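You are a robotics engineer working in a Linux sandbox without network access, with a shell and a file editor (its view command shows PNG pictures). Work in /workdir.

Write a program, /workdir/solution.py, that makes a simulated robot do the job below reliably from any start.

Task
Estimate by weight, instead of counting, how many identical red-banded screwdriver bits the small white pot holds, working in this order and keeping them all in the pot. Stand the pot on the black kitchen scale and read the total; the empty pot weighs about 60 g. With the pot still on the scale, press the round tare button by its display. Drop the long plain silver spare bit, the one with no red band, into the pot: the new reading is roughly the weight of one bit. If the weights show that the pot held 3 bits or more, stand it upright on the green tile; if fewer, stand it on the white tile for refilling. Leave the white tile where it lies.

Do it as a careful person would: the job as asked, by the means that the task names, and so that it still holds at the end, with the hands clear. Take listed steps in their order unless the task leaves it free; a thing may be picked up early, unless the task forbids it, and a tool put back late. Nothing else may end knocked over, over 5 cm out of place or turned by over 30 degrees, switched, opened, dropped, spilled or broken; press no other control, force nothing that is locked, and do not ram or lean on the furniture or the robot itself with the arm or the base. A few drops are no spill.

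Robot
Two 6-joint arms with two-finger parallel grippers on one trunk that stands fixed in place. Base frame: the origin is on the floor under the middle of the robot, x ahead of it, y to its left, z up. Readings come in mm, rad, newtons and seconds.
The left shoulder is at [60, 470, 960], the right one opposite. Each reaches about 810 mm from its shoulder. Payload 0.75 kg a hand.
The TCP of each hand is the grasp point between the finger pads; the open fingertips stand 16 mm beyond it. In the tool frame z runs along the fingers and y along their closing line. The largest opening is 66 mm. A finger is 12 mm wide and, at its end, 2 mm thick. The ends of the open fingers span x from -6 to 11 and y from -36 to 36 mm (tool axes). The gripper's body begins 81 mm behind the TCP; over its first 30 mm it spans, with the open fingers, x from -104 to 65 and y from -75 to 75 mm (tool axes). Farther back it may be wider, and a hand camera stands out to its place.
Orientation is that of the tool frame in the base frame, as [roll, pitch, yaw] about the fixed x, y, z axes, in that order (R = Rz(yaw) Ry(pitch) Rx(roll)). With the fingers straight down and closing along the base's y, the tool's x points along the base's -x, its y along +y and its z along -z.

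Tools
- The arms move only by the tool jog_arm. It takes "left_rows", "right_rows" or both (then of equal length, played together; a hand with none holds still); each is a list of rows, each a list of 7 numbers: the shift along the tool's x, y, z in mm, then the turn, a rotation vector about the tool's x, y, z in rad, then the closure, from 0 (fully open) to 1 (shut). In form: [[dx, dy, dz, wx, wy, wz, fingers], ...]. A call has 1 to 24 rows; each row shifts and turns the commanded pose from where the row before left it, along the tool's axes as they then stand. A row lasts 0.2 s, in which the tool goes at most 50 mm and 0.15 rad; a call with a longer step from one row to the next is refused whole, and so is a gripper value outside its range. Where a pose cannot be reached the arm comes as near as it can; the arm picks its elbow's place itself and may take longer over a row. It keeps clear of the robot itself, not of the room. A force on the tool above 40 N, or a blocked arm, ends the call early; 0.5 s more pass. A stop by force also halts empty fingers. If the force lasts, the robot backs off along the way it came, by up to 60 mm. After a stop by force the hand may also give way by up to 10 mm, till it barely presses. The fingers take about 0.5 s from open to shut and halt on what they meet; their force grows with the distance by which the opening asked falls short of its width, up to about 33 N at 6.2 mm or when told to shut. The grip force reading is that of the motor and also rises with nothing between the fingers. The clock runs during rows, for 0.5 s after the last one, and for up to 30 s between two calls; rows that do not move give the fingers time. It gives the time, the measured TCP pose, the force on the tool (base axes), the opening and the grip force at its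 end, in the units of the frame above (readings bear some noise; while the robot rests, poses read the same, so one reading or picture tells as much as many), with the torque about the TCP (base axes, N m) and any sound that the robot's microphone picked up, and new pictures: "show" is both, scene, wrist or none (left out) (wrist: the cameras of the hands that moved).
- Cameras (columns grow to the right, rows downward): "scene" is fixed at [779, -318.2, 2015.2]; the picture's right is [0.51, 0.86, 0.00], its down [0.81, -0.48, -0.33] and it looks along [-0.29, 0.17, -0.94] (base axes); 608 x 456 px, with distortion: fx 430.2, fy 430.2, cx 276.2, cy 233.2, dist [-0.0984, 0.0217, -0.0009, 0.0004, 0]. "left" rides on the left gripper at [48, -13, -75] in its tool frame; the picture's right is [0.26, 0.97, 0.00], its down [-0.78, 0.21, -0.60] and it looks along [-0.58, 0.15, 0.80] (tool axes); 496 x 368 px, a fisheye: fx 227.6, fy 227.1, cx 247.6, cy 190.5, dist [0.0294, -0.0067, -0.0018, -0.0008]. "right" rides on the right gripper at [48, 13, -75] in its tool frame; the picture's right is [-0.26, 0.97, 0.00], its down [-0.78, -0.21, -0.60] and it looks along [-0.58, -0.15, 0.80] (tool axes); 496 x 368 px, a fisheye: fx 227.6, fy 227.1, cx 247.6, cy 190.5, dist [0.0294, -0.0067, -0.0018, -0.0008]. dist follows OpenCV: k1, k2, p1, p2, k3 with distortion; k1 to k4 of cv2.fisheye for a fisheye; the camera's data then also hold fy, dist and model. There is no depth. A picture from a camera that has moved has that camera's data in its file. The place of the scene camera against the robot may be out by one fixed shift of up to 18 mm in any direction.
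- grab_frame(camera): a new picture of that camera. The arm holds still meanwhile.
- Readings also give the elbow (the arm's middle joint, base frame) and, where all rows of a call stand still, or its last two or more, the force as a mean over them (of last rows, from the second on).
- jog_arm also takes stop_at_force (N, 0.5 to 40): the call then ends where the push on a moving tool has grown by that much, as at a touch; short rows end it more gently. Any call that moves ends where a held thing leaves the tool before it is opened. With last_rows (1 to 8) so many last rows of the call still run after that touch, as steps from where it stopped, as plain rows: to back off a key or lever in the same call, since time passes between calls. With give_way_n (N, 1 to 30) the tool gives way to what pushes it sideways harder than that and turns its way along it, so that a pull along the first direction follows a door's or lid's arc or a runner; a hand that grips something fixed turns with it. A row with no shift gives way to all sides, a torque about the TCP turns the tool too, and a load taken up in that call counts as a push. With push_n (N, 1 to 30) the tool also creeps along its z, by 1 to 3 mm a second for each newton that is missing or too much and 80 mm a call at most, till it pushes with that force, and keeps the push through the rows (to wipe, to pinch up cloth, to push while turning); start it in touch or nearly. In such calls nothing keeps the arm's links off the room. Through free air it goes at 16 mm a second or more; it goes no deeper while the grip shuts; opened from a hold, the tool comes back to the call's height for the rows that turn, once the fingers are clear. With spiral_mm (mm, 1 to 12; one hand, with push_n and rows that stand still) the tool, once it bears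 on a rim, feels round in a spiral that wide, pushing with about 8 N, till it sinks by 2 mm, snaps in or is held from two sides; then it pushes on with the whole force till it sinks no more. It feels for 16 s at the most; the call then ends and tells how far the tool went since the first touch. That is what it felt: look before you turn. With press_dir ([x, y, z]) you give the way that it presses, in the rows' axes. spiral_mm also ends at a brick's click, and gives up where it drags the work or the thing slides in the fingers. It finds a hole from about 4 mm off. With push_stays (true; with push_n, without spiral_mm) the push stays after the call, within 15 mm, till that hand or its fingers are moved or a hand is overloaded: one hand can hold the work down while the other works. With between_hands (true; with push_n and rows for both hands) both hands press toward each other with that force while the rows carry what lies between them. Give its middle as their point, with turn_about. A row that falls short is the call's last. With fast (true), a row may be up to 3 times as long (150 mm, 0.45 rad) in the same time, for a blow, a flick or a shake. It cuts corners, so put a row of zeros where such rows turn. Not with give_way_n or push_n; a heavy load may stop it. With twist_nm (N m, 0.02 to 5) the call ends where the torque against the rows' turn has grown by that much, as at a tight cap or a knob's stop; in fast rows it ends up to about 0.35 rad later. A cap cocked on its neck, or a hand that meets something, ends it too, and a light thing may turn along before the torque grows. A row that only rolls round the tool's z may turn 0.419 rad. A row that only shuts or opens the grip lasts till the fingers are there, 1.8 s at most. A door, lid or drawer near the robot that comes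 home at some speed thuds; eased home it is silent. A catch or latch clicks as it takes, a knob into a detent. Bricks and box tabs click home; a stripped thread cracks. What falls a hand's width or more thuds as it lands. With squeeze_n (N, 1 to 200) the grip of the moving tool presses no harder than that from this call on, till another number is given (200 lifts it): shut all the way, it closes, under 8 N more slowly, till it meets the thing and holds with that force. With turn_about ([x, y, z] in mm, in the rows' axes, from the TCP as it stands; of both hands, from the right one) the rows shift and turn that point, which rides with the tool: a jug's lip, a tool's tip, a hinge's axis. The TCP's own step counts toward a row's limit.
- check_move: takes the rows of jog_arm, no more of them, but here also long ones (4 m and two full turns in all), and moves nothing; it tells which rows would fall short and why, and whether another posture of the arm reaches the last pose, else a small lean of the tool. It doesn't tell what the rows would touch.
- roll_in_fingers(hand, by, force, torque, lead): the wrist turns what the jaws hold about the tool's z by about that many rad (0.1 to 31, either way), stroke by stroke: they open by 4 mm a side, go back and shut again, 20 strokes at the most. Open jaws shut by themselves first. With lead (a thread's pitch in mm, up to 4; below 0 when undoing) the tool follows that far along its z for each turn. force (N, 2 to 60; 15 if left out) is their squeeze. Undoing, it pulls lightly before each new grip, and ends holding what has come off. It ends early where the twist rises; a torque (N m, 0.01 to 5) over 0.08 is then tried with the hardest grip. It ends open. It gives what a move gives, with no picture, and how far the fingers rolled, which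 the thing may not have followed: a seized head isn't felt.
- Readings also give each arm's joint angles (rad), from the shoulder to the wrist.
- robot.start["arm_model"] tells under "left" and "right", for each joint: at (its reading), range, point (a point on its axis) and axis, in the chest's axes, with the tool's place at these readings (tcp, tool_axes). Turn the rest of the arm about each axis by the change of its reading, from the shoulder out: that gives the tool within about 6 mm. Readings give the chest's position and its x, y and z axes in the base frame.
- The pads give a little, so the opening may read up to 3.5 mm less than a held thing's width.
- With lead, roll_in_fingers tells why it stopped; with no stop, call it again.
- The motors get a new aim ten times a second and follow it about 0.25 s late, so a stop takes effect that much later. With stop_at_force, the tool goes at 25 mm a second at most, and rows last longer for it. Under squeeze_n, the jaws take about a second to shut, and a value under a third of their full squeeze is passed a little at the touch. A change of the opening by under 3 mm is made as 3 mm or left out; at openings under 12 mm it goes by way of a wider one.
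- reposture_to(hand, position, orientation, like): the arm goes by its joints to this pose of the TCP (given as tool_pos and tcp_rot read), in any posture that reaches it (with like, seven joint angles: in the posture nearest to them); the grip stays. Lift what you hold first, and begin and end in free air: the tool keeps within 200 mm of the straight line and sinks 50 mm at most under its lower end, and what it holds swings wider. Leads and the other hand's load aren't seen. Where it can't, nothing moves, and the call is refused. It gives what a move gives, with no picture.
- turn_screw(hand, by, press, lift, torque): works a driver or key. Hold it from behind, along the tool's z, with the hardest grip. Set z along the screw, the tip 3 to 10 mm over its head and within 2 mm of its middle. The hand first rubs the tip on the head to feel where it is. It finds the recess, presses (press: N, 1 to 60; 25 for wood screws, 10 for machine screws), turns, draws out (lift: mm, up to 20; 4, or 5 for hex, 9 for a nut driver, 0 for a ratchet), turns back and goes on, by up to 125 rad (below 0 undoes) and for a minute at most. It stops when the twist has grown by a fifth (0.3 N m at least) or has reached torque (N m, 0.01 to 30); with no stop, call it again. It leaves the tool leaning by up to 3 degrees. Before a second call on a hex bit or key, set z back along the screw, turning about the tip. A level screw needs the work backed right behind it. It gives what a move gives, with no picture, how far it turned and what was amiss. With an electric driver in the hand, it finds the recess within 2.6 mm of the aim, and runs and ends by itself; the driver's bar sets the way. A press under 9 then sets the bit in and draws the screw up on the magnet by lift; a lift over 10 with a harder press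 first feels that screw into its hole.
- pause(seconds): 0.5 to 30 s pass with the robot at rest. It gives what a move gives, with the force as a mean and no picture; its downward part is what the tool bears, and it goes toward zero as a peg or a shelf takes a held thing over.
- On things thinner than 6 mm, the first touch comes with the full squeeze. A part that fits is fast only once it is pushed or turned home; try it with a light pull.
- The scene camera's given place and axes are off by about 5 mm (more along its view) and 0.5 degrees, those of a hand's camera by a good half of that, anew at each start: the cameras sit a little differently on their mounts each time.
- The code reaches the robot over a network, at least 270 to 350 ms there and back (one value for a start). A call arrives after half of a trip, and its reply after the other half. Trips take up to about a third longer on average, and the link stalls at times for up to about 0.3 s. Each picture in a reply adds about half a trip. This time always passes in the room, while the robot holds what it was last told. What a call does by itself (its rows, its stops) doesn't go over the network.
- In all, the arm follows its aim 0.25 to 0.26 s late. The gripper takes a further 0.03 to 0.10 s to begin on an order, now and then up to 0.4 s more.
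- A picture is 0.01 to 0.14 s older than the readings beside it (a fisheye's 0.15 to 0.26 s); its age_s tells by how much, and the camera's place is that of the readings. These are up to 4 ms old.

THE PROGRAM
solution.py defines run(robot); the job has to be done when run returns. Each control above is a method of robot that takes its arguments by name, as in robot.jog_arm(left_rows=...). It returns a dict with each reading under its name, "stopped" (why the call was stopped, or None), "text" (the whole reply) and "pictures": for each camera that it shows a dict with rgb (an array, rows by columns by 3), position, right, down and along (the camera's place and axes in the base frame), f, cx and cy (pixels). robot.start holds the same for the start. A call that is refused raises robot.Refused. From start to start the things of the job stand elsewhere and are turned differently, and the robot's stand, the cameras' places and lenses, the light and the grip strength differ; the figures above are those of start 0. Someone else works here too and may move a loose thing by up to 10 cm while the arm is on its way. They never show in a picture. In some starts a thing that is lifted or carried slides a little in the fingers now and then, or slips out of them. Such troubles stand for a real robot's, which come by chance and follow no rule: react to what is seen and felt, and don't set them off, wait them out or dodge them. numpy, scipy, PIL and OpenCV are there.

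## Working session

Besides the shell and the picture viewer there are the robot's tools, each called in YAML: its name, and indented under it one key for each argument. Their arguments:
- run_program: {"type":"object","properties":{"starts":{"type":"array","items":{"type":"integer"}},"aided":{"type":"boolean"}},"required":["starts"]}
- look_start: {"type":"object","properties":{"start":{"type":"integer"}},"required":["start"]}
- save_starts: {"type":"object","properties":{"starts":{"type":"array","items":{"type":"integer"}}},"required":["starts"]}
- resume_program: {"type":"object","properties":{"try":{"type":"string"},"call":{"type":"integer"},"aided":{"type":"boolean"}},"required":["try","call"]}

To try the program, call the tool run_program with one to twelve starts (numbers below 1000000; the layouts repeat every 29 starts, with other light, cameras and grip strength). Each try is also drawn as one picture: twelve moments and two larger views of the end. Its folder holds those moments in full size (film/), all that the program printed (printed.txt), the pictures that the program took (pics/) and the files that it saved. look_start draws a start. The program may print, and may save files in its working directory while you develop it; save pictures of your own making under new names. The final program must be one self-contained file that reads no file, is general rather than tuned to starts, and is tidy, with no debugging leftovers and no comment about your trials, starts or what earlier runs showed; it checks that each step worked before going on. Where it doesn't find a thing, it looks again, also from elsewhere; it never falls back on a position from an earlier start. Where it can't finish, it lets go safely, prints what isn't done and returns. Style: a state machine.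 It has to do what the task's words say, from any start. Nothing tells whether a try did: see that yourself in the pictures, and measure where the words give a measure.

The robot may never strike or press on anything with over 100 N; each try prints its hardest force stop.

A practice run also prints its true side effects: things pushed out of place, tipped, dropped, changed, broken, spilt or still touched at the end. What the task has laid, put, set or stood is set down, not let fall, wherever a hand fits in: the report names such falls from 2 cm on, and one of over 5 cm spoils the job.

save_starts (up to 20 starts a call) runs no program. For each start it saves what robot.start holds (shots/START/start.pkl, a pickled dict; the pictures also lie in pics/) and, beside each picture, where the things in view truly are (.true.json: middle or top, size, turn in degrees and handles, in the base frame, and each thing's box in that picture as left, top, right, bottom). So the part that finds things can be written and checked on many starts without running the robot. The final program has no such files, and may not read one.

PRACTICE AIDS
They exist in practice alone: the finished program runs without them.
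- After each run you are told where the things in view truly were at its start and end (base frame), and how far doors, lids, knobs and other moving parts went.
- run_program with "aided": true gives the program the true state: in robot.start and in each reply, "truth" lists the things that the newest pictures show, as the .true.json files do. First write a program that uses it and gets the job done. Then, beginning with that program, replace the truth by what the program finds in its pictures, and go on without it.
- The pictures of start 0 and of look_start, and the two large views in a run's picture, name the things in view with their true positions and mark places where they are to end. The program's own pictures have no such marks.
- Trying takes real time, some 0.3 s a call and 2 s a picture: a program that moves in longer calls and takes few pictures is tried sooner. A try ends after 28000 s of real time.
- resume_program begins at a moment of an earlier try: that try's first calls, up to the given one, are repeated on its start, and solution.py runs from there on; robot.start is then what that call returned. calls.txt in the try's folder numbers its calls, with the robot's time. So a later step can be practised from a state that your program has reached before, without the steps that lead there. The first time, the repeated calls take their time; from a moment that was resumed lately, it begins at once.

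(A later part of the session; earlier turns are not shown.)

View /workdir/runs/031_start2031/film.png

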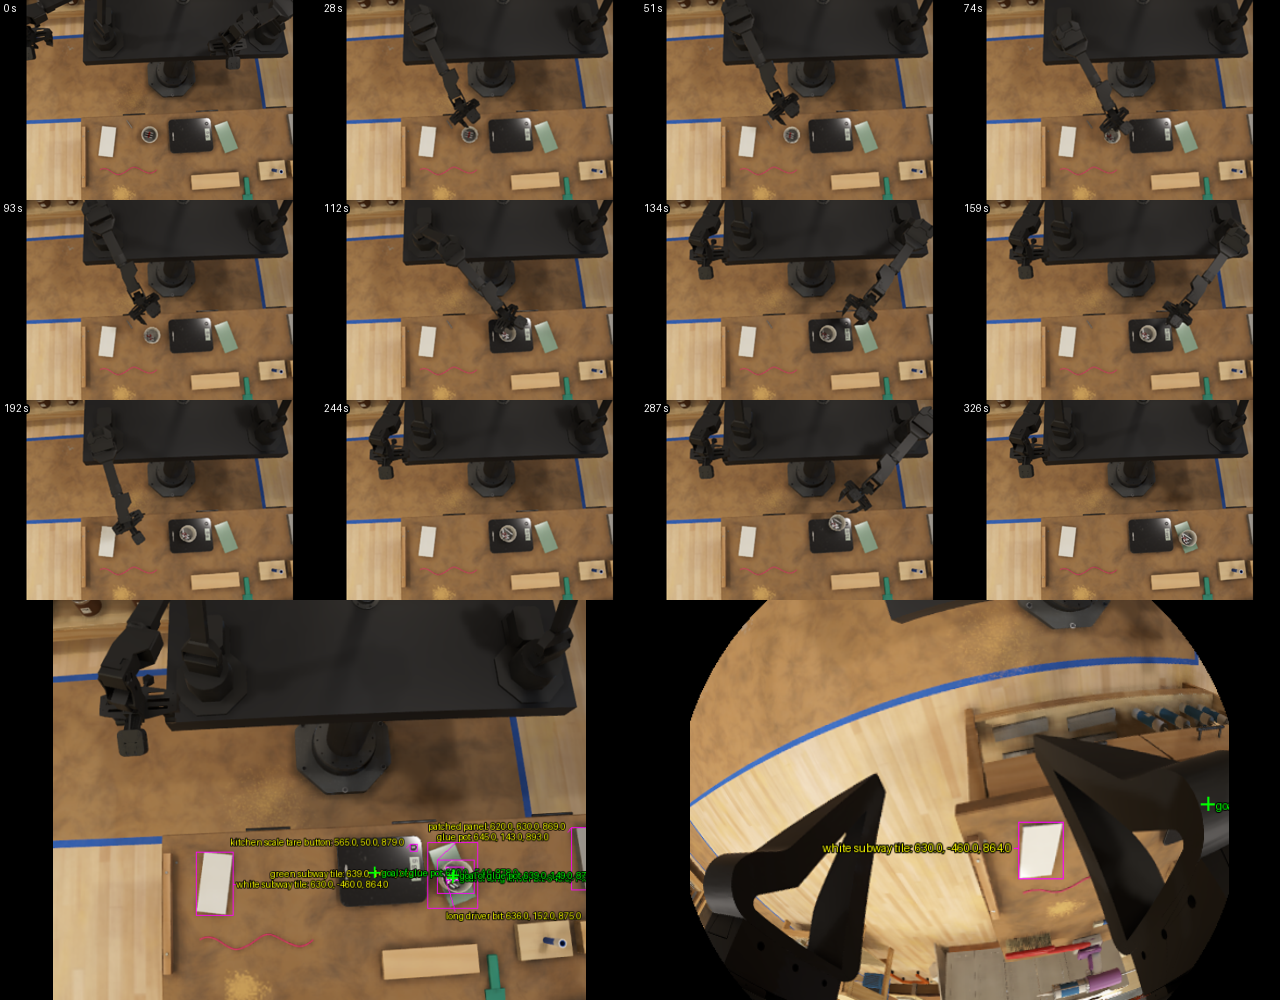

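View /workdir/runs/031_start8127/film.png

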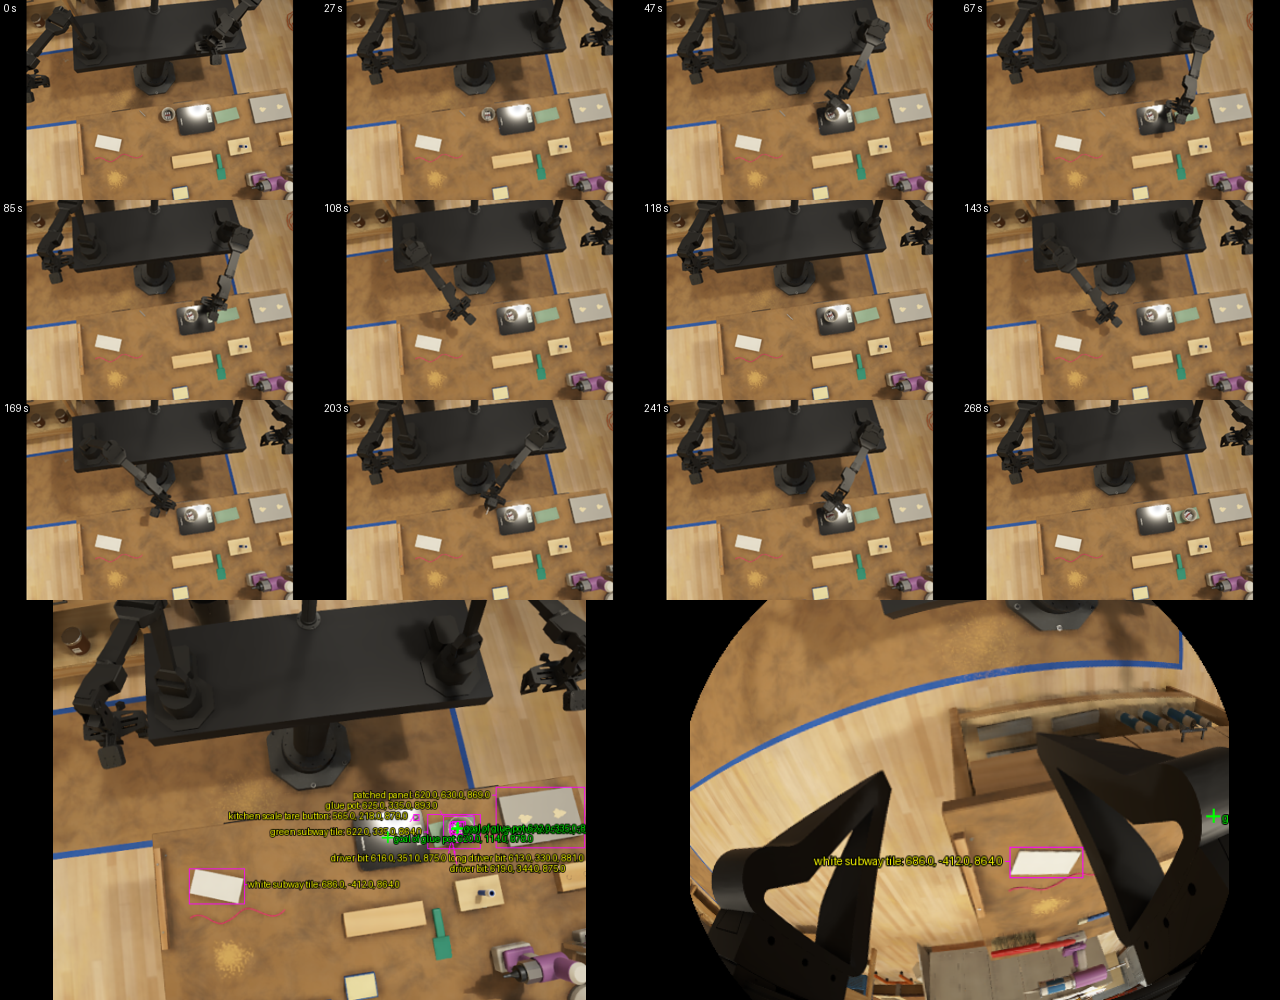

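run_program:
  starts: [13207,14223,15239,16255,17271,18287,19303,20319,21335,22351,23367,24383]

```text
start 13207: the program ran to its end; ended at 344 s after 181 calls; force stops 0; side effects: bit tipped; green tile was pushed out of place; picture: runs/032_start13207/film.png
truly, at the start (base frame, mm): glue pot middle [689.0, -262.0, 885.0], turned -107.0 degrees; kitchen scale pan top [620.0, -93.0, 878.0], turned 180.0 degrees; kitchen scale tare button middle [565.0, 11.0, 879.0], slid to -0.0 (shut 0.0, open 2.0); long driver bit middle [523.0, -393.0, 863.0], turned -161.0 degrees; green subway tile middle [655.0, 327.0, 864.0], turned -22.0 degrees; white subway tile middle [656.0, -419.0, 864.0], turned 24.0 degrees; driver bit middle [680.0, -255.0, 873.0], turned -107.0 degrees; driver bit middle [690.0, -258.0, 873.0], turned -107.0 degrees; driver bit middle [701.0, -261.0, 873.0], turned -107.0 degrees; kitchen scale middle [620.0, -75.0, 869.0], turned 180.0 degrees
truly, at the end (base frame, mm): glue pot middle [660.0, 391.0, 893.0], turned -24.0 degrees; kitchen scale pan top [620.0, -93.0, 878.0], turned 180.0 degrees; kitchen scale tare button middle [565.0, 11.0, 879.0], slid to -0.0 (shut 0.0, open 2.0); long driver bit middle [654.0, 392.0, 875.0], turned -29.0 degrees; green subway tile middle [657.0, 392.0, 864.0], turned -14.0 degrees; white subway tile middle [656.0, -419.0, 864.0], turned 24.0 degrees; patched panel middle [620.0, 580.0, 869.0], turned -90.0 degrees; driver bit middle [662.0, 421.0, 898.0], turned 19.0 degrees; driver bit middle [658.0, 413.0, 883.0], turned 5.0 degrees
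truly, parts that move: kitchen scale tare button slides from 0 (shut) to 2 (open) mm: -0 at the start, -0 to 2 on the way, -0 at the end; trim bench middle drawer slides from 0 (shut) to 360 (open) mm: 0 at the start, 0 to 0 on the way, 0 at the end; trim bench right drawer slides from 0 (shut) to 360 (open) mm: 0 at the start, 0 to 0 on the way, 0 at the end; trim bench left drawer slides from 0 (shut) to 360 (open) mm: 0 at the start, 0 to 0 on the way, 0 at the end
The pot with its bits weighs 126 g.
Setback while trying to drop the spare bit into the pot: the right arm was stopped in row 9 (right hand): the held thing left the tool; the commanded pose is now the measured one.
One bit weighs 11 g, so the pot held about 6 bits.
Setback while trying to stand the pot on its tile: the left arm was stopped in row 19 (left hand): the held thing left the tool; the commanded pose is now the measured one.
Setback while trying to stand the pot on its tile: the pot is not where it was expected.
The pot stands on the green tile.
Done.

start 14223: the program ran to its end; ended at 277 s after 141 calls; force stops 0; side effects: none; picture: runs/032_start14223/film.png
truly, at the start (base frame, mm): glue pot middle [662.0, -247.0, 885.0], turned 133.0 degrees; kitchen scale pan top [620.0, -84.0, 878.0], turned 180.0 degrees; kitchen scale tare button middle [565.0, 20.0, 879.0], slid to -0.0 (shut 0.0, open 2.0); long driver bit middle [525.0, -304.0, 863.0], turned 80.0 degrees; green subway tile middle [637.0, 301.0, 864.0], turned -123.0 degrees; white subway tile middle [564.0, -497.0, 864.0], turned 90.0 degrees; kitchen scale middle [620.0, -66.0, 869.0], turned 180.0 degrees
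truly, at the end (base frame, mm): glue pot middle [640.0, 301.0, 893.0], turned -179.0 degrees; kitchen scale pan top [620.0, -84.0, 878.0], turned 180.0 degrees; kitchen scale tare button middle [565.0, 20.0, 879.0], slid to -0.0 (shut 0.0, open 2.0); long driver bit middle [629.0, 298.0, 887.0], turned 83.0 degrees; green subway tile middle [637.0, 301.0, 864.0], turned -123.0 degrees; white subway tile middle [564.0, -497.0, 864.0], turned 90.0 degrees; patched panel middle [620.0, 530.0, 869.0], turned -90.0 degrees
truly, parts that move: kitchen scale tare button slides from 0 (shut) to 2 (open) mm: -0 at the start, -0 to 2 on the way, -0 at the end; trim bench middle drawer slides from 0 (shut) to 360 (open) mm: 0 at the start, 0 to 0 on the way, 0 at the end; trim bench right drawer slides from 0 (shut) to 360 (open) mm: 0 at the start, 0 to 0 on the way, 0 at the end; trim bench left drawer slides from 0 (shut) to 360 (open) mm: 0 at the start, 0 to 0 on the way, 0 at the end
The pot with its bits weighs 126 g.
One bit weighs 11 g, so the pot held about 6 bits.
The pot stands on the green tile.
Done.

start 15239: the program ran to its end; ended at 257 s after 141 calls; force stops 0; side effects: none; picture: runs/032_start15239/film.png
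truly, at the start (base frame, mm): glue pot middle [600.0, -240.0, 885.0], turned -90.0 degrees; kitchen scale pan top [620.0, -88.0, 878.0], turned 180.0 degrees; kitchen scale tare button middle [565.0, 16.0, 879.0], slid to -0.0 (shut 0.0, open 2.0); long driver bit middle [521.0, -313.0, 863.0], turned 160.0 degrees; green subway tile middle [575.0, 271.0, 864.0], turned -132.0 degrees; white subway tile middle [698.0, -397.0, 864.0], turned -106.0 degrees; kitchen scale middle [620.0, -70.0, 869.0], turned 180.0 degrees
truly, at the end (base frame, mm): glue pot middle [581.0, 271.0, 893.0], turned -55.0 degrees; kitchen scale pan top [620.0, -88.0, 878.0], turned 180.0 degrees; kitchen scale tare button middle [565.0, 16.0, 879.0], slid to -0.0 (shut 0.0, open 2.0); long driver bit middle [575.0, 267.0, 887.0], turned -129.0 degrees; green subway tile middle [575.0, 271.0, 864.0], turned -132.0 degrees; white subway tile middle [698.0, -397.0, 864.0], turned -106.0 degrees; patched panel middle [620.0, 530.0, 869.0], turned -90.0 degrees
truly, parts that move: kitchen scale tare button slides from 0 (shut) to 2 (open) mm: -0 at the start, -0 to 2 on the way, -0 at the end; trim bench middle drawer slides from 0 (shut) to 360 (open) mm: 0 at the start, 0 to 0 on the way, 0 at the end; trim bench right drawer slides from 0 (shut) to 360 (open) mm: 0 at the start, 0 to 0 on the way, 0 at the end; trim bench left drawer slides from 0 (shut) to 360 (open) mm: 0 at the start, 0 to 0 on the way, 0 at the end
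The pot with its bits weighs 126 g.
One bit weighs 11 g, so the pot held about 6 bits.
The pot stands on the green tile.
Done.

start 16255: the program ran to its end; ended at 450 s after 189 calls; force stops 0; side effects: none; picture: runs/032_start16255/film.png
truly, at the start (base frame, mm): glue pot middle [621.0, -247.0, 885.0], turned 174.0 degrees; kitchen scale pan top [620.0, -97.0, 878.0], turned 180.0 degrees; kitchen scale tare button middle [565.0, 7.0, 879.0], slid to -0.0 (shut 0.0, open 2.0); long driver bit middle [509.0, -289.0, 863.0], turned 83.0 degrees; green subway tile middle [568.0, 145.0, 864.0], turned 95.0 degrees; white subway tile middle [619.0, -398.0, 864.0], turned 124.0 degrees; driver bit middle [624.0, -258.0, 873.0], turned 174.0 degrees; driver bit middle [625.0, -247.0, 873.0], turned 174.0 degrees; driver bit middle [627.0, -237.0, 873.0], turned 174.0 degrees; kitchen scale middle [620.0, -79.0, 869.0], turned 180.0 degrees
truly, at the end (base frame, mm): glue pot middle [622.0, -95.0, 903.0], turned -175.0 degrees; kitchen scale pan top [620.0, -97.0, 878.0], turned 180.0 degrees; kitchen scale tare button middle [565.0, 7.0, 879.0], slid to -0.0 (shut 0.0, open 2.0); long driver bit middle [509.0, -289.0, 863.0], turned 83.0 degrees; green subway tile middle [568.0, 145.0, 864.0], turned 95.0 degrees; white subway tile middle [619.0, -398.0, 864.0], turned 124.0 degrees; patched panel middle [620.0, 430.0, 869.0], turned -90.0 degrees
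truly, parts that move: kitchen scale tare button slides from 0 (shut) to 2 (open) mm: -0 at the start, -0 to 2 on the way, -0 at the end; trim bench middle drawer slides from 0 (shut) to 360 (open) mm: 0 at the start, 0 to 0 on the way, 0 at the end; trim bench right drawer slides from 0 (shut) to 360 (open) mm: 0 at the start, 0 to 0 on the way, 0 at the end; trim bench left drawer slides from 0 (shut) to 360 (open) mm: 0 at the start, 0 to 0 on the way, 0 at the end
The pot with its bits weighs 126 g.
Setback while trying to drop the spare bit into the pot: the fingers missed the bit.
Setback while trying to drop the spare bit into the pot: the fingers missed the bit.
Setback while trying to drop the spare bit into the pot: the fingers missed the bit.
Setback while trying to drop the spare bit into the pot: the fingers missed the bit.
Setback while trying to drop the spare bit into the pot: the fingers missed the bit.
Setback while trying to drop the spare bit into the pot: the fingers missed the bit.
Setback while trying to drop the spare bit into the pot: the bit is nowhere to be seen.
Not done: drop the spare bit into the pot; read the weight of one bit; stand the pot on its tile.

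start 17271: the program ran to its end; ended at 265 s after 136 calls; force stops 0; side effects: none; picture: runs/032_start17271/film.png
truly, at the start (base frame, mm): glue pot middle [610.0, -269.0, 885.0], turned -31.0 degrees; kitchen scale pan top [620.0, -78.0, 878.0], turned -180.0 degrees; kitchen scale tare button middle [565.0, 26.0, 879.0], slid to -0.0 (shut 0.0, open 2.0); long driver bit middle [521.0, -410.0, 863.0], turned -81.0 degrees; green subway tile middle [674.0, 300.0, 864.0], turned -49.0 degrees; white subway tile middle [678.0, -424.0, 864.0], turned 54.0 degrees; kitchen scale middle [620.0, -60.0, 869.0], turned -180.0 degrees
truly, at the end (base frame, mm): glue pot middle [676.0, 303.0, 893.0], turned 15.0 degrees; kitchen scale pan top [620.0, -78.0, 878.0], turned 180.0 degrees; kitchen scale tare button middle [565.0, 26.0, 879.0], slid to -0.0 (shut 0.0, open 2.0); long driver bit middle [674.0, 297.0, 887.0], turned 77.0 degrees; green subway tile middle [674.0, 300.0, 864.0], turned -49.0 degrees; white subway tile middle [678.0, -424.0, 864.0], turned 54.0 degrees; patched panel middle [620.0, 530.0, 869.0], turned -90.0 degrees
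truly, parts that move: kitchen scale tare button slides from 0 (shut) to 2 (open) mm: -0 at the start, -0 to 2 on the way, -0 at the end; trim bench middle drawer slides from 0 (shut) to 360 (open) mm: 0 at the start, 0 to 0 on the way, 0 at the end; trim bench right drawer slides from 0 (shut) to 360 (open) mm: 0 at the start, 0 to 0 on the way, 0 at the end; trim bench left drawer slides from 0 (shut) to 360 (open) mm: 0 at the start, 0 to 0 on the way, 0 at the end
The pot with its bits weighs 126 g.
One bit weighs 11 g, so the pot held about 6 bits.
The pot stands on the green tile.
Done.

start 18287: the program ran to its end; ended at 259 s after 136 calls; force stops 0; side effects: none; picture: runs/032_start18287/film.png
truly, at the start (base frame, mm): glue pot middle [656.0, -268.0, 885.0], turned -52.0 degrees; kitchen scale pan top [620.0, -85.0, 878.0], turned 180.0 degrees; kitchen scale tare button middle [565.0, 19.0, 879.0], slid to -0.0 (shut 0.0, open 2.0); long driver bit middle [523.0, -419.0, 863.0], turned 137.0 degrees; green subway tile middle [608.0, 210.0, 864.0], turned 151.0 degrees; white subway tile middle [602.0, -608.0, 864.0], turned -179.0 degrees; kitchen scale middle [620.0, -67.0, 869.0], turned 180.0 degrees
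truly, at the end (base frame, mm): glue pot middle [612.0, 208.0, 893.0], turned -13.0 degrees; kitchen scale pan top [620.0, -85.0, 878.0], turned 180.0 degrees; kitchen scale tare button middle [565.0, 19.0, 879.0], slid to -0.0 (shut 0.0, open 2.0); long driver bit middle [604.0, 215.0, 881.0], turned -120.0 degrees; green subway tile middle [608.0, 210.0, 864.0], turned 151.0 degrees; white subway tile middle [602.0, -608.0, 864.0], turned -179.0 degrees; patched panel middle [620.0, 430.0, 869.0], turned -90.0 degrees
truly, parts that move: kitchen scale tare button slides from 0 (shut) to 2 (open) mm: -0 at the start, -0 to 2 on the way, -0 at the end; trim bench middle drawer slides from 0 (shut) to 360 (open) mm: 0 at the start, 0 to 0 on the way, 0 at the end; trim bench right drawer slides from 0 (shut) to 360 (open) mm: 0 at the start, 0 to 0 on the way, 0 at the end; trim bench left drawer slides from 0 (shut) to 360 (open) mm: 0 at the start, 0 to 0 on the way, 0 at the end
The pot with its bits weighs 126 g.
One bit weighs 11 g, so the pot held about 6 bits.
The pot stands on the green tile.
Done.

start 19303: the program ran to its end; ended at 240 s after 93 calls; force stops 0; side effects: none; picture: runs/032_start19303/film.png
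truly, at the start (base frame, mm): glue pot middle [695.0, -235.0, 885.0], turned 65.0 degrees; kitchen scale pan top [620.0, -67.0, 878.0], turned 180.0 degrees; kitchen scale tare button middle [565.0, 37.0, 879.0], slid to -0.0 (shut 0.0, open 2.0); long driver bit middle [507.0, -321.0, 863.0], turned -78.0 degrees; green subway tile middle [629.0, 195.0, 864.0], turned 120.0 degrees; white subway tile middle [657.0, -491.0, 864.0], turned 95.0 degrees; kitchen scale middle [620.0, -49.0, 869.0], turned 180.0 degrees
truly, at the end (base frame, mm): glue pot middle [695.0, -235.0, 885.0], turned 65.0 degrees; kitchen scale pan top [620.0, -67.0, 878.0], turned 180.0 degrees; kitchen scale tare button middle [565.0, 37.0, 879.0], slid to -0.0 (shut 0.0, open 2.0); long driver bit middle [507.0, -321.0, 863.0], turned -78.0 degrees; green subway tile middle [629.0, 195.0, 864.0], turned 120.0 degrees; white subway tile middle [657.0, -491.0, 864.0], turned 95.0 degrees; patched panel middle [620.0, 430.0, 869.0], turned -90.0 degrees
truly, parts that move: kitchen scale tare button slides from 0 (shut) to 2 (open) mm: -0 at the start, -0 to -0 on the way, -0 at the end; trim bench middle drawer slides from 0 (shut) to 360 (open) mm: 0 at the start, 0 to 0 on the way, 0 at the end; trim bench right drawer slides from 0 (shut) to 360 (open) mm: 0 at the start, 0 to 0 on the way, 0 at the end; trim bench left drawer slides from 0 (shut) to 360 (open) mm: 0 at the start, 0 to 0 on the way, 0 at the end
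Setback while trying to stand the pot on the scale: the scale is not where it was expected.
Setback while trying to stand the pot on the scale: the scale is not where it was expected.
Setback while trying to stand the pot on the scale: the scale is nowhere to be seen.
Setback while trying to stand the pot on the scale: the scale is not where it was expected.
Setback while trying to stand the pot on the scale: the scale is not where it was expected.
Setback while trying to stand the pot on the scale: the scale is nowhere to be seen.
Setback while trying to stand the pot on the scale: the scale is not where it was expected.
Not done: stand the pot on the scale; read the total weight; tare the scale; drop the spare bit into the pot; read the weight of one bit; stand the pot on its tile.

start 20319: the program ran to its end; ended at 214 s after 110 calls; force stops 0; side effects: none; picture: runs/032_start20319/film.png
truly, at the start (base frame, mm): glue pot middle [580.0, -207.0, 885.0], turned 149.0 degrees; kitchen scale pan top [620.0, -48.0, 878.0], turned 180.0 degrees; kitchen scale tare button middle [565.0, 56.0, 879.0], slid to -0.0 (shut 0.0, open 2.0); long driver bit middle [556.0, -362.0, 863.0], turned 151.0 degrees; green subway tile middle [665.0, 163.0, 864.0], turned -16.0 degrees; white subway tile middle [607.0, -559.0, 864.0], turned 148.0 degrees; kitchen scale middle [620.0, -30.0, 869.0], turned 180.0 degrees
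truly, at the end (base frame, mm): glue pot middle [663.0, 165.0, 893.0], turned -178.0 degrees; kitchen scale pan top [620.0, -48.0, 878.0], turned 180.0 degrees; kitchen scale tare button middle [565.0, 56.0, 879.0], slid to -0.0 (shut 0.0, open 2.0); long driver bit middle [662.0, 173.0, 887.0], turned -67.0 degrees; green subway tile middle [665.0, 163.0, 864.0], turned -16.0 degrees; white subway tile middle [607.0, -559.0, 864.0], turned 148.0 degrees; patched panel middle [620.0, 480.0, 869.0], turned -90.0 degrees
truly, parts that move: kitchen scale tare button slides from 0 (shut) to 2 (open) mm: -0 at the start, -0 to 2 on the way, -0 at the end; trim bench middle drawer slides from 0 (shut) to 360 (open) mm: 0 at the start, 0 to 0 on the way, 0 at the end; trim bench right drawer slides from 0 (shut) to 360 (open) mm: 0 at the start, 0 to 0 on the way, 0 at the end; trim bench left drawer slides from 0 (shut) to 360 (open) mm: 0 at the start, 0 to 0 on the way, 0 at the end
The pot with its bits weighs 126 g.
One bit weighs 11 g, so the pot held about 6 bits.
The pot stands on the green tile.
Done.

start 21335: the program ran to its end; ended at 259 s after 142 calls; force stops 0; side effects: none; picture: runs/032_start21335/film.png
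truly, at the start (base frame, mm): glue pot middle [635.0, -289.0, 885.0], turned -147.0 degrees; kitchen scale pan top [620.0, -80.0, 878.0], turned -180.0 degrees; kitchen scale tare button middle [565.0, 24.0, 879.0], slid to -0.0 (shut 0.0, open 2.0); long driver bit middle [536.0, -330.0, 863.0], turned 69.0 degrees; green subway tile middle [539.0, 170.0, 864.0], turned -84.0 degrees; white subway tile middle [627.0, -443.0, 864.0], turned -157.0 degrees; driver bit middle [633.0, -277.0, 873.0], turned -147.0 degrees; driver bit middle [639.0, -287.0, 873.0], turned -147.0 degrees; driver bit middle [645.0, -296.0, 873.0], turned -147.0 degrees; kitchen scale middle [620.0, -62.0, 869.0], turned -180.0 degrees
truly, at the end (base frame, mm): glue pot middle [536.0, 164.0, 893.0], turned -112.0 degrees; kitchen scale pan top [620.0, -80.0, 878.0], turned 180.0 degrees; kitchen scale tare button middle [565.0, 24.0, 879.0], slid to -0.0 (shut 0.0, open 2.0); long driver bit middle [527.0, 163.0, 875.0], turned 69.0 degrees; green subway tile middle [539.0, 170.0, 864.0], turned -84.0 degrees; white subway tile middle [627.0, -443.0, 864.0], turned -157.0 degrees; patched panel middle [620.0, 430.0, 869.0], turned -90.0 degrees
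truly, parts that move: kitchen scale tare button slides from 0 (shut) to 2 (open) mm: -0 at the start, -0 to 2 on the way, -0 at the end; trim bench middle drawer slides from 0 (shut) to 360 (open) mm: 0 at the start, 0 to 0 on the way, 0 at the end; trim bench right drawer slides from 0 (shut) to 360 (open) mm: 0 at the start, 0 to 0 on the way, 0 at the end; trim bench left drawer slides from 0 (shut) to 360 (open) mm: 0 at the start, 0 to 0 on the way, 0 at the end
The pot with its bits weighs 126 g.
One bit weighs 11 g, so the pot held about 6 bits.
The pot stands on the green tile.
Done.

start 22351: the program ran to its end; ended at 261 s after 143 calls; force stops 0; side effects: none; picture: runs/032_start22351/film.png
truly, at the start (base frame, mm): glue pot middle [605.0, -217.0, 885.0], turned -177.0 degrees; kitchen scale pan top [620.0, -47.0, 878.0], turned 180.0 degrees; kitchen scale tare button middle [565.0, 57.0, 879.0], slid to -0.0 (shut 0.0, open 2.0); long driver bit middle [575.0, -331.0, 863.0], turned -115.0 degrees; green subway tile middle [658.0, 184.0, 864.0], turned 176.0 degrees; white subway tile middle [614.0, -469.0, 864.0], turned -7.0 degrees; driver bit middle [610.0, -228.0, 873.0], turned -177.0 degrees; driver bit middle [609.0, -217.0, 873.0], turned -177.0 degrees; driver bit middle [609.0, -206.0, 873.0], turned -177.0 degrees; kitchen scale middle [620.0, -29.0, 869.0], turned 180.0 degrees
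truly, at the end (base frame, mm): glue pot middle [660.0, 181.0, 893.0], turned -142.0 degrees; kitchen scale pan top [620.0, -47.0, 878.0], turned 180.0 degrees; kitchen scale tare button middle [565.0, 57.0, 879.0], slid to -0.0 (shut 0.0, open 2.0); long driver bit middle [653.0, 188.0, 887.0], turned -162.0 degrees; green subway tile middle [658.0, 184.0, 864.0], turned 176.0 degrees; white subway tile middle [614.0, -469.0, 864.0], turned -7.0 degrees; patched panel middle [620.0, 630.0, 869.0], turned -90.0 degrees
truly, parts that move: kitchen scale tare button slides from 0 (shut) to 2 (open) mm: -0 at the start, -0 to 2 on the way, -0 at the end; trim bench middle drawer slides from 0 (shut) to 360 (open) mm: 0 at the start, 0 to 0 on the way, 0 at the end; trim bench right drawer slides from 0 (shut) to 360 (open) mm: 0 at the start, 0 to 0 on the way, 0 at the end
The pot with its bits weighs 126 g.
One bit weighs 11 g, so the pot held about 6 bits.
The pot stands on the green tile.
Done.

start 23367: the program ran to its end; ended at 212 s after 122 calls; force stops 0; side effects: bit tipped; picture: runs/032_start23367/film.png
truly, at the start (base frame, mm): glue pot middle [617.0, -355.0, 885.0], turned 36.0 degrees; kitchen scale pan top [620.0, -138.0, 878.0], turned 180.0 degrees; kitchen scale tare button middle [565.0, -34.0, 879.0], slid to -0.0 (shut 0.0, open 2.0); long driver bit middle [516.0, -395.0, 863.0], turned -102.0 degrees; green subway tile middle [657.0, 188.0, 864.0], turned -178.0 degrees; white subway tile middle [654.0, -510.0, 864.0], turned 119.0 degrees; kitchen scale middle [620.0, -120.0, 869.0], turned 180.0 degrees
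truly, at the end (base frame, mm): glue pot middle [659.0, 188.0, 893.0], turned 99.0 degrees; kitchen scale pan top [613.0, -134.0, 878.0], turned -175.0 degrees; kitchen scale tare button middle [550.0, -35.0, 879.0], slid to -0.0 (shut 0.0, open 2.0); green subway tile middle [657.0, 188.0, 864.0], turned -178.0 degrees; white subway tile middle [654.0, -510.0, 864.0], turned 119.0 degrees; patched panel middle [620.0, 530.0, 869.0], turned -90.0 degrees
truly, parts that move: kitchen scale tare button slides from 0 (shut) to 2 (open) mm: -0 at the start, -0 to 2 on the way, -0 at the end; trim bench middle drawer slides from 0 (shut) to 360 (open) mm: 0 at the start, 0 to 0 on the way, 0 at the end; trim bench right drawer slides from 0 (shut) to 360 (open) mm: 0 at the start, 0 to 0 on the way, 0 at the end; trim bench left drawer slides from 0 (shut) to 360 (open) mm: 0 at the start, 0 to 0 on the way, 0 at the end
The pot with its bits weighs 126 g.
One bit weighs 11 g, so the pot held about 6 bits.
The pot stands on the green tile.
Done.

start 24383: the program ran to its end; ended at 218 s after 127 calls; force stops 0; side effects: none; picture: runs/032_start24383/film.png
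truly, at the start (base frame, mm): glue pot middle [653.0, -329.0, 885.0], turned -17.0 degrees; kitchen scale pan top [620.0, -160.0, 878.0], turned -180.0 degrees; kitchen scale tare button middle [565.0, -56.0, 879.0], slid to -0.0 (shut 0.0, open 2.0); long driver bit middle [568.0, -426.0, 863.0], turned 23.0 degrees; green subway tile middle [589.0, 204.0, 864.0], turned -52.0 degrees; white subway tile middle [723.0, -604.0, 864.0], turned -89.0 degrees; kitchen scale middle [620.0, -142.0, 869.0], turned -180.0 degrees
truly, at the end (base frame, mm): glue pot middle [592.0, 201.0, 893.0], turned 26.0 degrees; kitchen scale pan top [620.0, -160.0, 878.0], turned 180.0 degrees; long driver bit middle [598.0, 200.0, 887.0], turned 43.0 degrees; green subway tile middle [589.0, 204.0, 864.0], turned -52.0 degrees; white subway tile middle [723.0, -604.0, 864.0], turned -89.0 degrees; patched panel middle [620.0, 480.0, 869.0], turned -90.0 degrees
truly, parts that move: kitchen scale tare button slides from 0 (shut) to 2 (open) mm: -0 at the start, -0 to 2 on the way, -0 at the end; trim bench middle drawer slides from 0 (shut) to 360 (open) mm: 0 at the start, 0 to 0 on the way, 0 at the end; trim bench right drawer slides from 0 (shut) to 360 (open) mm: 0 at the start, 0 to 0 on the way, 0 at the end; trim bench left drawer slides from 0 (shut) to 360 (open) mm: 0 at the start, 0 to 0 on the way, 0 at the end
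The pot with its bits weighs 126 g.
One bit weighs 11 g, so the pot held about 6 bits.
The pot stands on the green tile.
Done.
```

```bash
cd /workdir && wc -l src/* && cat build.sh devbuild.sh && ls dev && cat src/a_head.py src/b_*.py
```

```text
  135 src/a_head.py
  227 src/b_view.py
  176 src/c_search.py
   75 src/d_display.py
  286 src/e_arm.py
  220 src/f_plan.py
  497 src/g_job.py
 1616 total
#!/bin/bash
# build.sh [extra file]: concatenates the parts into solution.py
cd /workdir; cat src/[a-z]_*.py $1 > solution.py
#!/bin/bash
cd /workdir; { echo; echo "import sys"; cat dev/spy.py dev/wrap.py $1; echo; } > /tmp/x.py; ./build.sh /tmp/x.py; python -c "import solution"
exp1.py
exp2.py
exp3.py
exp4.py
h_bit.py
h_bitdrop.py
h_drop.py
h_rep.py
h_white.py
spy.py
wrap.py
"""Estimate by weight how many bits the pot holds, then stand it on the matching tile.

The scene camera finds the things roughly. Before a hand acts on a thing, the thing's outline
is fitted in that hand's camera, which also corrects the hand's read orientation. The job itself
is the state machine in class Job. Lengths are in mm and angles in rad, in the base frame.
"""
from collections import Counter
from dataclasses import dataclass
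from enum import Enum
from functools import cached_property, lru_cache
from itertools import product

import cv2
import numpy as np
from scipy.ndimage import median_filter
from scipy.optimize import least_squares
from scipy.spatial.transform import Rotation

UP = np.array([0.0, 0.0, 1.0])
DEG = np.pi / 180

# The task.
EMPTY_POT_GRAMS = 60.0
ENOUGH_BITS = 3

# The things. A thing's own frame has its origin in the middle of its foot.
BENCH_Z, BENCH_EDGE = 860.0, 500.0
BENCH_X = (470.0, 830.0)            # the part of the room that is searched
BENCH_Y = (-760.0, 620.0)
POT_HEIGHT, POT_RIM, POT_FOOT, POT_WALL = 50.0, 39.5, 35.0, 2.0
POT_SLOPE = (POT_RIM - POT_FOOT) / POT_HEIGHT
SCALE_SIZE, SCALE_HEIGHT, SCALE_CORNER = (170.0, 220.0), 18.0, 22.0
PAN_SIZE, PAN_MIDDLE = (146.0, 140.0), np.array([0.0, -18.0, SCALE_HEIGHT])
LOGO_MIDDLE = np.array([0.0, -92.0, SCALE_HEIGHT])
DISPLAY_SIZE, DISPLAY_MIDDLE = (61.0, 25.0), np.array([0.0, 86.3, 19.5])
BUTTON_TOP = np.array([-55.0, 86.0, 21.0])
TILE_SIZE, TILE_HEIGHT = (150.0, 74.0), 8.0
BIT_SIZE, BIT_HEIGHT = (50.0, 7.0), 6.4
TILES = ("green tile", "white tile")
TOPS = {"scale": SCALE_HEIGHT, "green tile": TILE_HEIGHT, "white tile": TILE_HEIGHT}
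FOOTPRINTS = {"scale": (SCALE_SIZE, SCALE_CORNER), "pot": ((2 * POT_RIM,) * 2, POT_RIM), "bit": (BIT_SIZE, 0.0),
              "green tile": (TILE_SIZE, 0.0), "white tile": (TILE_SIZE, 0.0)}

# The gripper, in the tool frame; a finger's y counts from its gripping face.
FULL_OPENING = 66.0
FINGERTIP = np.array([3.8, 0.0, 16.0])
FINGER_EDGE = np.array([[16.0, 21.8, -25.0], [8.7, 0.3, 16.7], [-1.0, -0.1, 15.5], [-22.9, 6.0, -45.0]])
FINGER_SOLIDS = (
    np.array([[8.7, 0, 16.7], [-1, 0, 15.5], [19, 28, -37], [19, 5, -37], [-30, 8, -62], [-30, 32, -62]]),
    np.array([[x, y, z] for x, z in ((19, -37), (25, -42), (28, -48), (27, -56), (10, -75), (-20, -60))
              for y in (3, 26)]),
)

# How far off a guess may be: sideways, in height, in lean, in yaw and in the turn of the camera.
FROM_ABOVE = (5.0, 2.0, 0.0, 4 * DEG, 0.0)
UNCALIBRATED = (12.0, 6.0, 0.0, 0.7 * DEG, 4 * DEG)
ROUGH = (11.0, 5.0, 0.0, 3 * DEG, 1.2 * DEG)
NEAR = (4.0, 3.0, 0.0, 2 * DEG, 1.0 * DEG)
LEANING = (10.0, 6.0, 9 * DEG, 0.0, 0.0)
IN_HAND = (4.0, 6.0, 0.0, 0.0, 5 * DEG)

# Moving.
GENTLE, FAST = 18.0, 38.0           # mm a row
CLEAR_HEIGHT = BENCH_Z + 130.0      # an empty hand travels at least this high
TILTS = np.arange(10, 56, 3) * DEG  # of the fingers from straight down
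CARRY_HEIGHT = BENCH_Z + SCALE_HEIGHT + 19.0    # of the carried pot's foot
POT_GRIP_DEPTH, POT_OPENING, BIT_OPENING = 19.0, 42.0, 22.0
FULL_SQUEEZE, BIT_SQUEEZE = 200.0, 12.0         # N; a hard pinch can shoot the bit out of the fingertips


def turn(vector):
    """The rotation matrix (or matrices) of a rotation vector (or vectors)."""
    return Rotation.from_rotvec(vector).as_matrix()


def turn_vector(matrix):
    return Rotation.from_matrix(matrix).as_rotvec()


def heading(angle):
    return np.array([np.cos(angle), np.sin(angle), 0.0])


def level_distance(a, b):
    return float(np.hypot(a[0] - b[0], a[1] - b[1]))


def ramp(value, low, high):
    return np.clip((value - low) / (high - low), 0.0, 1.0)


class Setback(Exception):
    """A step did not work out."""


@dataclass
class Pose:
    place: np.ndarray
    axes: np.ndarray                # as columns

    def to_base(self, points):
        return np.asarray(points) @ self.axes.T + self.place

    def to_own(self, points):
        return (np.asarray(points) - self.place) @ self.axes

    @property
    def slant(self):
        """The angle between the pose's z and the vertical."""
        return np.arccos(min(abs(self.axes[2, 2]), 1.0))

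    def shifted(self, shift):
        return Pose(self.place + shift, self.axes)

    def back(self, distance):
        return self.shifted(-distance * self.axes[:, 2])


@dataclass
class Thing(Pose):
    kind: str                       # "pot", "scale", "green tile", "white tile" or "bit"

    @classmethod
    def upright(cls, kind, place, yaw=0.0):
        return cls(place, turn(UP * yaw), kind)

    @property
    def yaw(self):
        return np.arctan2(self.axes[1, 0], self.axes[0, 0])

    def distance(self, points):
        """How far these points lie beyond the thing's footprint; below 0 over it."""
        size, corner = FOOTPRINTS[self.kind]
        beyond = np.abs(self.to_own(points)[..., :2]) - np.array(size) / 2 + corner
        return np.linalg.norm(np.maximum(beyond, 0), axis=-1) + np.minimum(beyond.max(-1), 0) - corner


# ---------------------------------------------------------------------------------------------
# Pictures

class View:
    """A picture with its camera's pose, and the two features that tell things from the bench:
    how light a pixel is, and how pale (free of the bench's orange)."""

    def __init__(self, picture):
        self.lens = picture
        self.eye = np.array(picture["position"], float)
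        self.axes = Rotation.from_matrix([picture[k] for k in ("right", "down", "along")]).as_matrix()
        self.pivot = self.eye
        self.from_hand = picture["model"] == "fisheye"
        self.rgb = np.asarray(picture["rgb"], np.float32)
        soft = cv2.GaussianBlur(self.rgb, (0, 0), 0.7)
        self.light = np.log(soft.mean(2) + 25)
        self.pale = np.log((soft[..., 2] + 20) / (soft[..., 0] + 20))
        self.hidden = np.ones(self.light.shape, np.float32)
        self.hidden[2:-2, 2:-2] = 0
        if self.from_hand:
            rows, columns = np.indices(self.light.shape)
            height, width = self.light.shape
            self.hidden[np.hypot(columns - width / 2, rows - height / 2) > 0.485 * width] = 1

    def carry(self, old, new):
        """Move the camera along with a frame that goes from one pose to another."""
        self.eye, self.axes = new.to_base(old.to_own(self.eye)), self.axes @ old.axes @ new.axes.T

    def project(self, points):
        x, y, z = np.moveaxis((points - self.eye) @ self.axes.T, -1, 0)
        k = self.lens["dist"]
        if self.from_hand:
            radius = np.hypot(x, y) + 1e-9
            angle = np.minimum(np.arctan2(radius, z), 1.6)
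            a2 = angle * angle
            gain = angle * (1 + a2 * (k[0] + a2 * (k[1] + a2 * (k[2] + a2 * k[3])))) / radius
            u, v = gain * x, gain * y
        else:
            x, y = x / z, y / z
            r2 = np.minimum(x * x + y * y, 2.0)
            gain = 1 + r2 * (k[0] + r2 * (k[1] + r2 * k[4]))
            u = gain * x + 2 * k[2] * x * y + k[3] * (r2 + 2 * x * x)
            v = gain * y + 2 * k[3] * x * y + k[2] * (r2 + 2 * y * y)
        return np.stack([self.lens["f"] * u + self.lens["cx"], self.lens["fy"] * v + self.lens["cy"]], -1)

    @staticmethod
    def sample(image, pixels):
        """The image's values at a grid of pixels."""
        return cv2.remap(image, pixels.astype(np.float32), None, cv2.INTER_LINEAR,
                         borderMode=cv2.BORDER_REPLICATE)

    def hide(self, solid, margin=4):
        """Leave out of all fits what lies behind this convex solid."""
        share = np.linspace(0, 1, 5)[:, None, None, None]
        points = (solid[:, None] * share + solid[None] * (1 - share)).reshape(-1, 3)
        hull = cv2.convexHull(np.round(self.project(points)).astype(np.int32))
        cv2.fillConvexPoly(self.hidden, hull, 1.0)
        cv2.polylines(self.hidden, [hull], True, 1.0, 2 * margin)

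    def normals(self, points, tangents):
        """Where outline points appear, and the outline's outward normals there."""
        pixels = self.project(points)
        along = self.project(points + 0.3 * tangents) - pixels
        along /= np.linalg.norm(along, axis=1)[:, None] + 1e-9
        return pixels, np.stack([-along[:, 1], along[:, 0]], 1)

    def contrast(self, pixels, normals, gains, gap):
        """How much each pixel looks like an outline of the kind that its gains describe
        (1 is a clear edge), and whether it is in sight."""
        inner, outer = pixels - gap * normals, pixels + gap * normals
        light_in, light_out = self.sample(self.light, inner), self.sample(self.light, outer)
        paler = self.sample(self.pale, inner) - self.sample(self.pale, outer)
        line = self.sample(self.light, pixels) - np.maximum(light_in, light_out)
        strength = (np.maximum(gains[..., 0] * paler, 0) + np.maximum(gains[..., 1] * (light_in - light_out), 0)
                    + np.maximum(gains[..., 2] * line, 0))
        seen = self.sample(self.hidden, inner) + self.sample(self.hidden, outer) < 0.1
        return strength * seen, seen

    def edges(self, pixels, normals, gains, reach):
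        """The best edge along each normal: its offset in pixels, its strength, and if in sight."""
        steps = np.arange(-reach - 0.5, reach + 0.6, 0.5)
        grid = pixels[:, None] + normals[:, None] * steps[:, None]
        strength, seen = self.contrast(grid, normals[:, None], gains[:, None], 1.5)
        best = (strength * np.exp(-0.5 * (steps / reach) ** 2))[:, 1:-1].argmax(1) + 1
        before, peak, after = (strength[np.arange(len(best)), best + i] for i in (-1, 0, 1))
        shift = np.clip(0.5 * (before - after) / np.minimum(before - 2 * peak + after, -1e-6), -1, 1)
        return steps[best] + 0.5 * shift, peak, seen[:, len(steps) // 2]


# ---------------------------------------------------------------------------------------------
# Outlines: points, tangents (anticlockwise as the camera sees them) and gains for
# [paler inside, lighter inside, a thin light line], all in the thing's own frame.

def rectangle(size, middle, step, corner=0.0):
    """Points round a level rectangle, and its outward normals there."""
    points, normals = [], []
    for side in range(4):
        out, along = heading(side * np.pi / 2), heading((side + 1) * np.pi / 2)
        depth, half = size[side % 2] / 2, size[1 - side % 2] / 2 - max(corner, 1.5)
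        for s in np.linspace(-half, half, max(3, int(2 * half / step))):
            points.append(out * depth + along * s)
            normals.append(out)
        for angle in np.linspace(0, np.pi / 2, 6)[1:-1] if corner else ():
            normals.append(heading(side * np.pi / 2 + angle))
            points.append(out * (depth - corner) + along * half + normals[-1] * corner)
    return np.array(points) + middle, np.array(normals)


def outline_part(points, tangents, gains):
    return points, tangents, np.broadcast_to(gains, (len(points), 3))


def pot_outline(eye):
    angles = np.linspace(0, 2 * np.pi, 56, endpoint=False)
    out = np.stack([np.cos(angles), np.sin(angles), 0 * angles], 1)
    along = np.cross(UP, out)
    rim, foot = out * POT_RIM + UP * POT_HEIGHT, out * POT_FOOT
    facing = ((out - POT_SLOPE * UP) * (eye - rim)).sum(1) / np.linalg.norm(eye - rim, axis=1)
    far, near, gains = facing < 0, facing > 0.12, [5.0, 2.0, 0.0]
    parts = [outline_part(rim[far], along[far], gains),
             outline_part(foot[~far], along[~far], gains),
             outline_part((rim - out * POT_WALL / 2)[near], along[near], [0.0, 0.0, 8.0])]
    cosine = (POT_FOOT + POT_SLOPE * eye[2]) / max(np.hypot(*eye[:2]), 1e-6)
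    for side in (1, -1) if abs(cosine) < 0.9 else ():
        flank = heading(np.arctan2(eye[1], eye[0]) + side * np.arccos(cosine))
        rise = flank * POT_SLOPE + UP
        heights = np.linspace(4, POT_HEIGHT - 4, 9)[:, None]
        parts.append(outline_part(flank * POT_FOOT + rise * heights, np.tile(side * rise, (9, 1)), gains))
    return parts


def scale_outline(eye):
    points, out = rectangle(SCALE_SIZE, UP * SCALE_HEIGHT, 6.0, SCALE_CORNER)
    side_shows = ((eye - points) * out).sum(1) > 0.25 * (eye[2] - SCALE_HEIGHT)
    window, window_out = rectangle(DISPLAY_SIZE, DISPLAY_MIDDLE, 3.5)
    return [outline_part(points, np.cross(UP, out), np.where(side_shows[:, None], [4.0, 0, 0], [2.0, -2.0, 0])),
            outline_part(window, np.cross(UP, window_out), [0.0, 2.5, 0.0])]


def tile_outline(eye):
    points, out = rectangle(TILE_SIZE, UP * TILE_HEIGHT, 5.0)
    side_shows = ((eye - points) * out).sum(1) > 0.25 * eye[2]
    return [outline_part(points, np.cross(UP, out), np.where(side_shows[:, None], [0, 4.0, 0], [3.0, 2.0, 0]))]


def finger_outline(opening):
    points, tangents = [], []
    for side in (1, -1):
        corners = finger_points(FINGER_EDGE, opening, side)
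        for a, b, shares in zip(corners, corners[1:], ((0.1, 0.93, 14), (0.2, 0.8, 5), (0.05, 0.75, 16))):
            points += [a + share * (b - a) for share in np.linspace(*shares)]
            tangents += [side * (b - a) / np.linalg.norm(b - a)] * shares[2]
    return np.array(points), np.array(tangents)


OUTLINES = {"pot": pot_outline, "scale": scale_outline, "green tile": tile_outline, "white tile": tile_outline}


def outline(thing, eye):
    return [np.concatenate(column) for column in zip(*OUTLINES[thing.kind](thing.to_own(eye)))]


@dataclass
class Fit:
    thing: Thing
    camera_turn: np.ndarray         # how the camera is turned about its pivot from its given pose
    support: float                  # the share of the outline in sight that lies on an edge
    in_sight: float                 # the share of the outline that is in sight

    def project(self, view, points):
        """Where points of the thing's own frame appear."""
        return view.project((self.thing.to_base(points) - view.pivot) @ turn(self.camera_turn) + view.pivot)


def fit_outline(view, guess, spread, tries=1500):
    """Fit a thing's outline to a picture. Spread tells how far off the guess may be: sideways,
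    in height, in lean, in yaw, and in the turn of the camera."""
    spread = np.diag(np.array(spread, float)[[0, 0, 1, 2, 2, 3, 4, 4, 4]])
    spread = spread[spread.any(1)]

    def placed(points, changes):
        changes = np.atleast_2d(changes) @ spread
        world = points @ (turn(changes[:, 3:6]) @ guess.axes).transpose(0, 2, 1)
        world += (guess.place + changes[:, :3] - view.pivot)[:, None]
        return world @ turn(changes[:, 6:]) + view.pivot

    def moved(change):
        return Thing(guess.place + (change @ spread)[:3], turn((change @ spread)[3:6]) @ guess.axes, guess.kind)

    def traced(change):
        eye = turn((change @ spread)[6:]) @ (view.eye - view.pivot) + view.pivot
        points, tangents, gains = outline(moved(change), eye)
        world = placed(points, change)[0]
        return (points, gains, *view.normals(world, placed(points + tangents, change)[0] - world))

    def polish(change):
        for reach in (5.0, 3.0, 2.0):
            points, gains, pixels, normals = traced(change)
            offsets, strength, seen = view.edges(pixels, normals, gains, reach)
            targets = pixels + offsets[:, None] * normals
            weights = ramp(strength, 0.25, 0.8) * seen

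            def misfit(option):
                errors = ((view.project(placed(points, option)[0]) - targets) * normals).sum(1)
                return np.r_[weights * errors / np.sqrt(1 + (3 * errors / reach) ** 2), 1.2 * option]

            change = least_squares(misfit, change, max_nfev=8).x
        _, gains, pixels, normals = traced(change)
        offsets, strength, seen = view.edges(pixels, normals, gains, 3.0)
        on_edge = ramp(strength, 0.2, 0.5) * ramp(np.abs(offsets), 2.0, 1.0) * seen
        return Fit(moved(change), (change @ spread)[6:], on_edge.sum() / max(seen.sum(), 15), seen.mean())

    random = np.random.default_rng(0)
    changes, best = random.normal(size=(tries, len(spread))), np.zeros(len(spread))
    size = np.ptp(traced(best)[2], axis=0).max()
    for gap, jitter in ((10.0, 0.35), (7.0, 0.2), (5.0, 0.1), (3.0, 0.05)):
        points, gains, _, normals = traced(best)
        strength, seen = view.contrast(view.project(placed(points[::2], changes)), normals[::2], gains[::2],
                                       np.clip(size / 12, 2.0, gap))
        score = (np.minimum(strength, 1.0) + 0.3 * ~seen).mean(1) - 0.004 * (changes ** 2).sum(1)
        leaders = changes[np.argsort(-score)[:tries // 40]]
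        best = leaders[0]
        changes = np.repeat(leaders, 20, axis=0)
        changes[1:] += jitter * random.normal(size=changes[1:].shape) * random.uniform(size=(len(changes) - 1, 1))
    return max((polish(change) for change in leaders[:9:4]), key=lambda fit: fit.support * np.sqrt(fit.in_sight))
```

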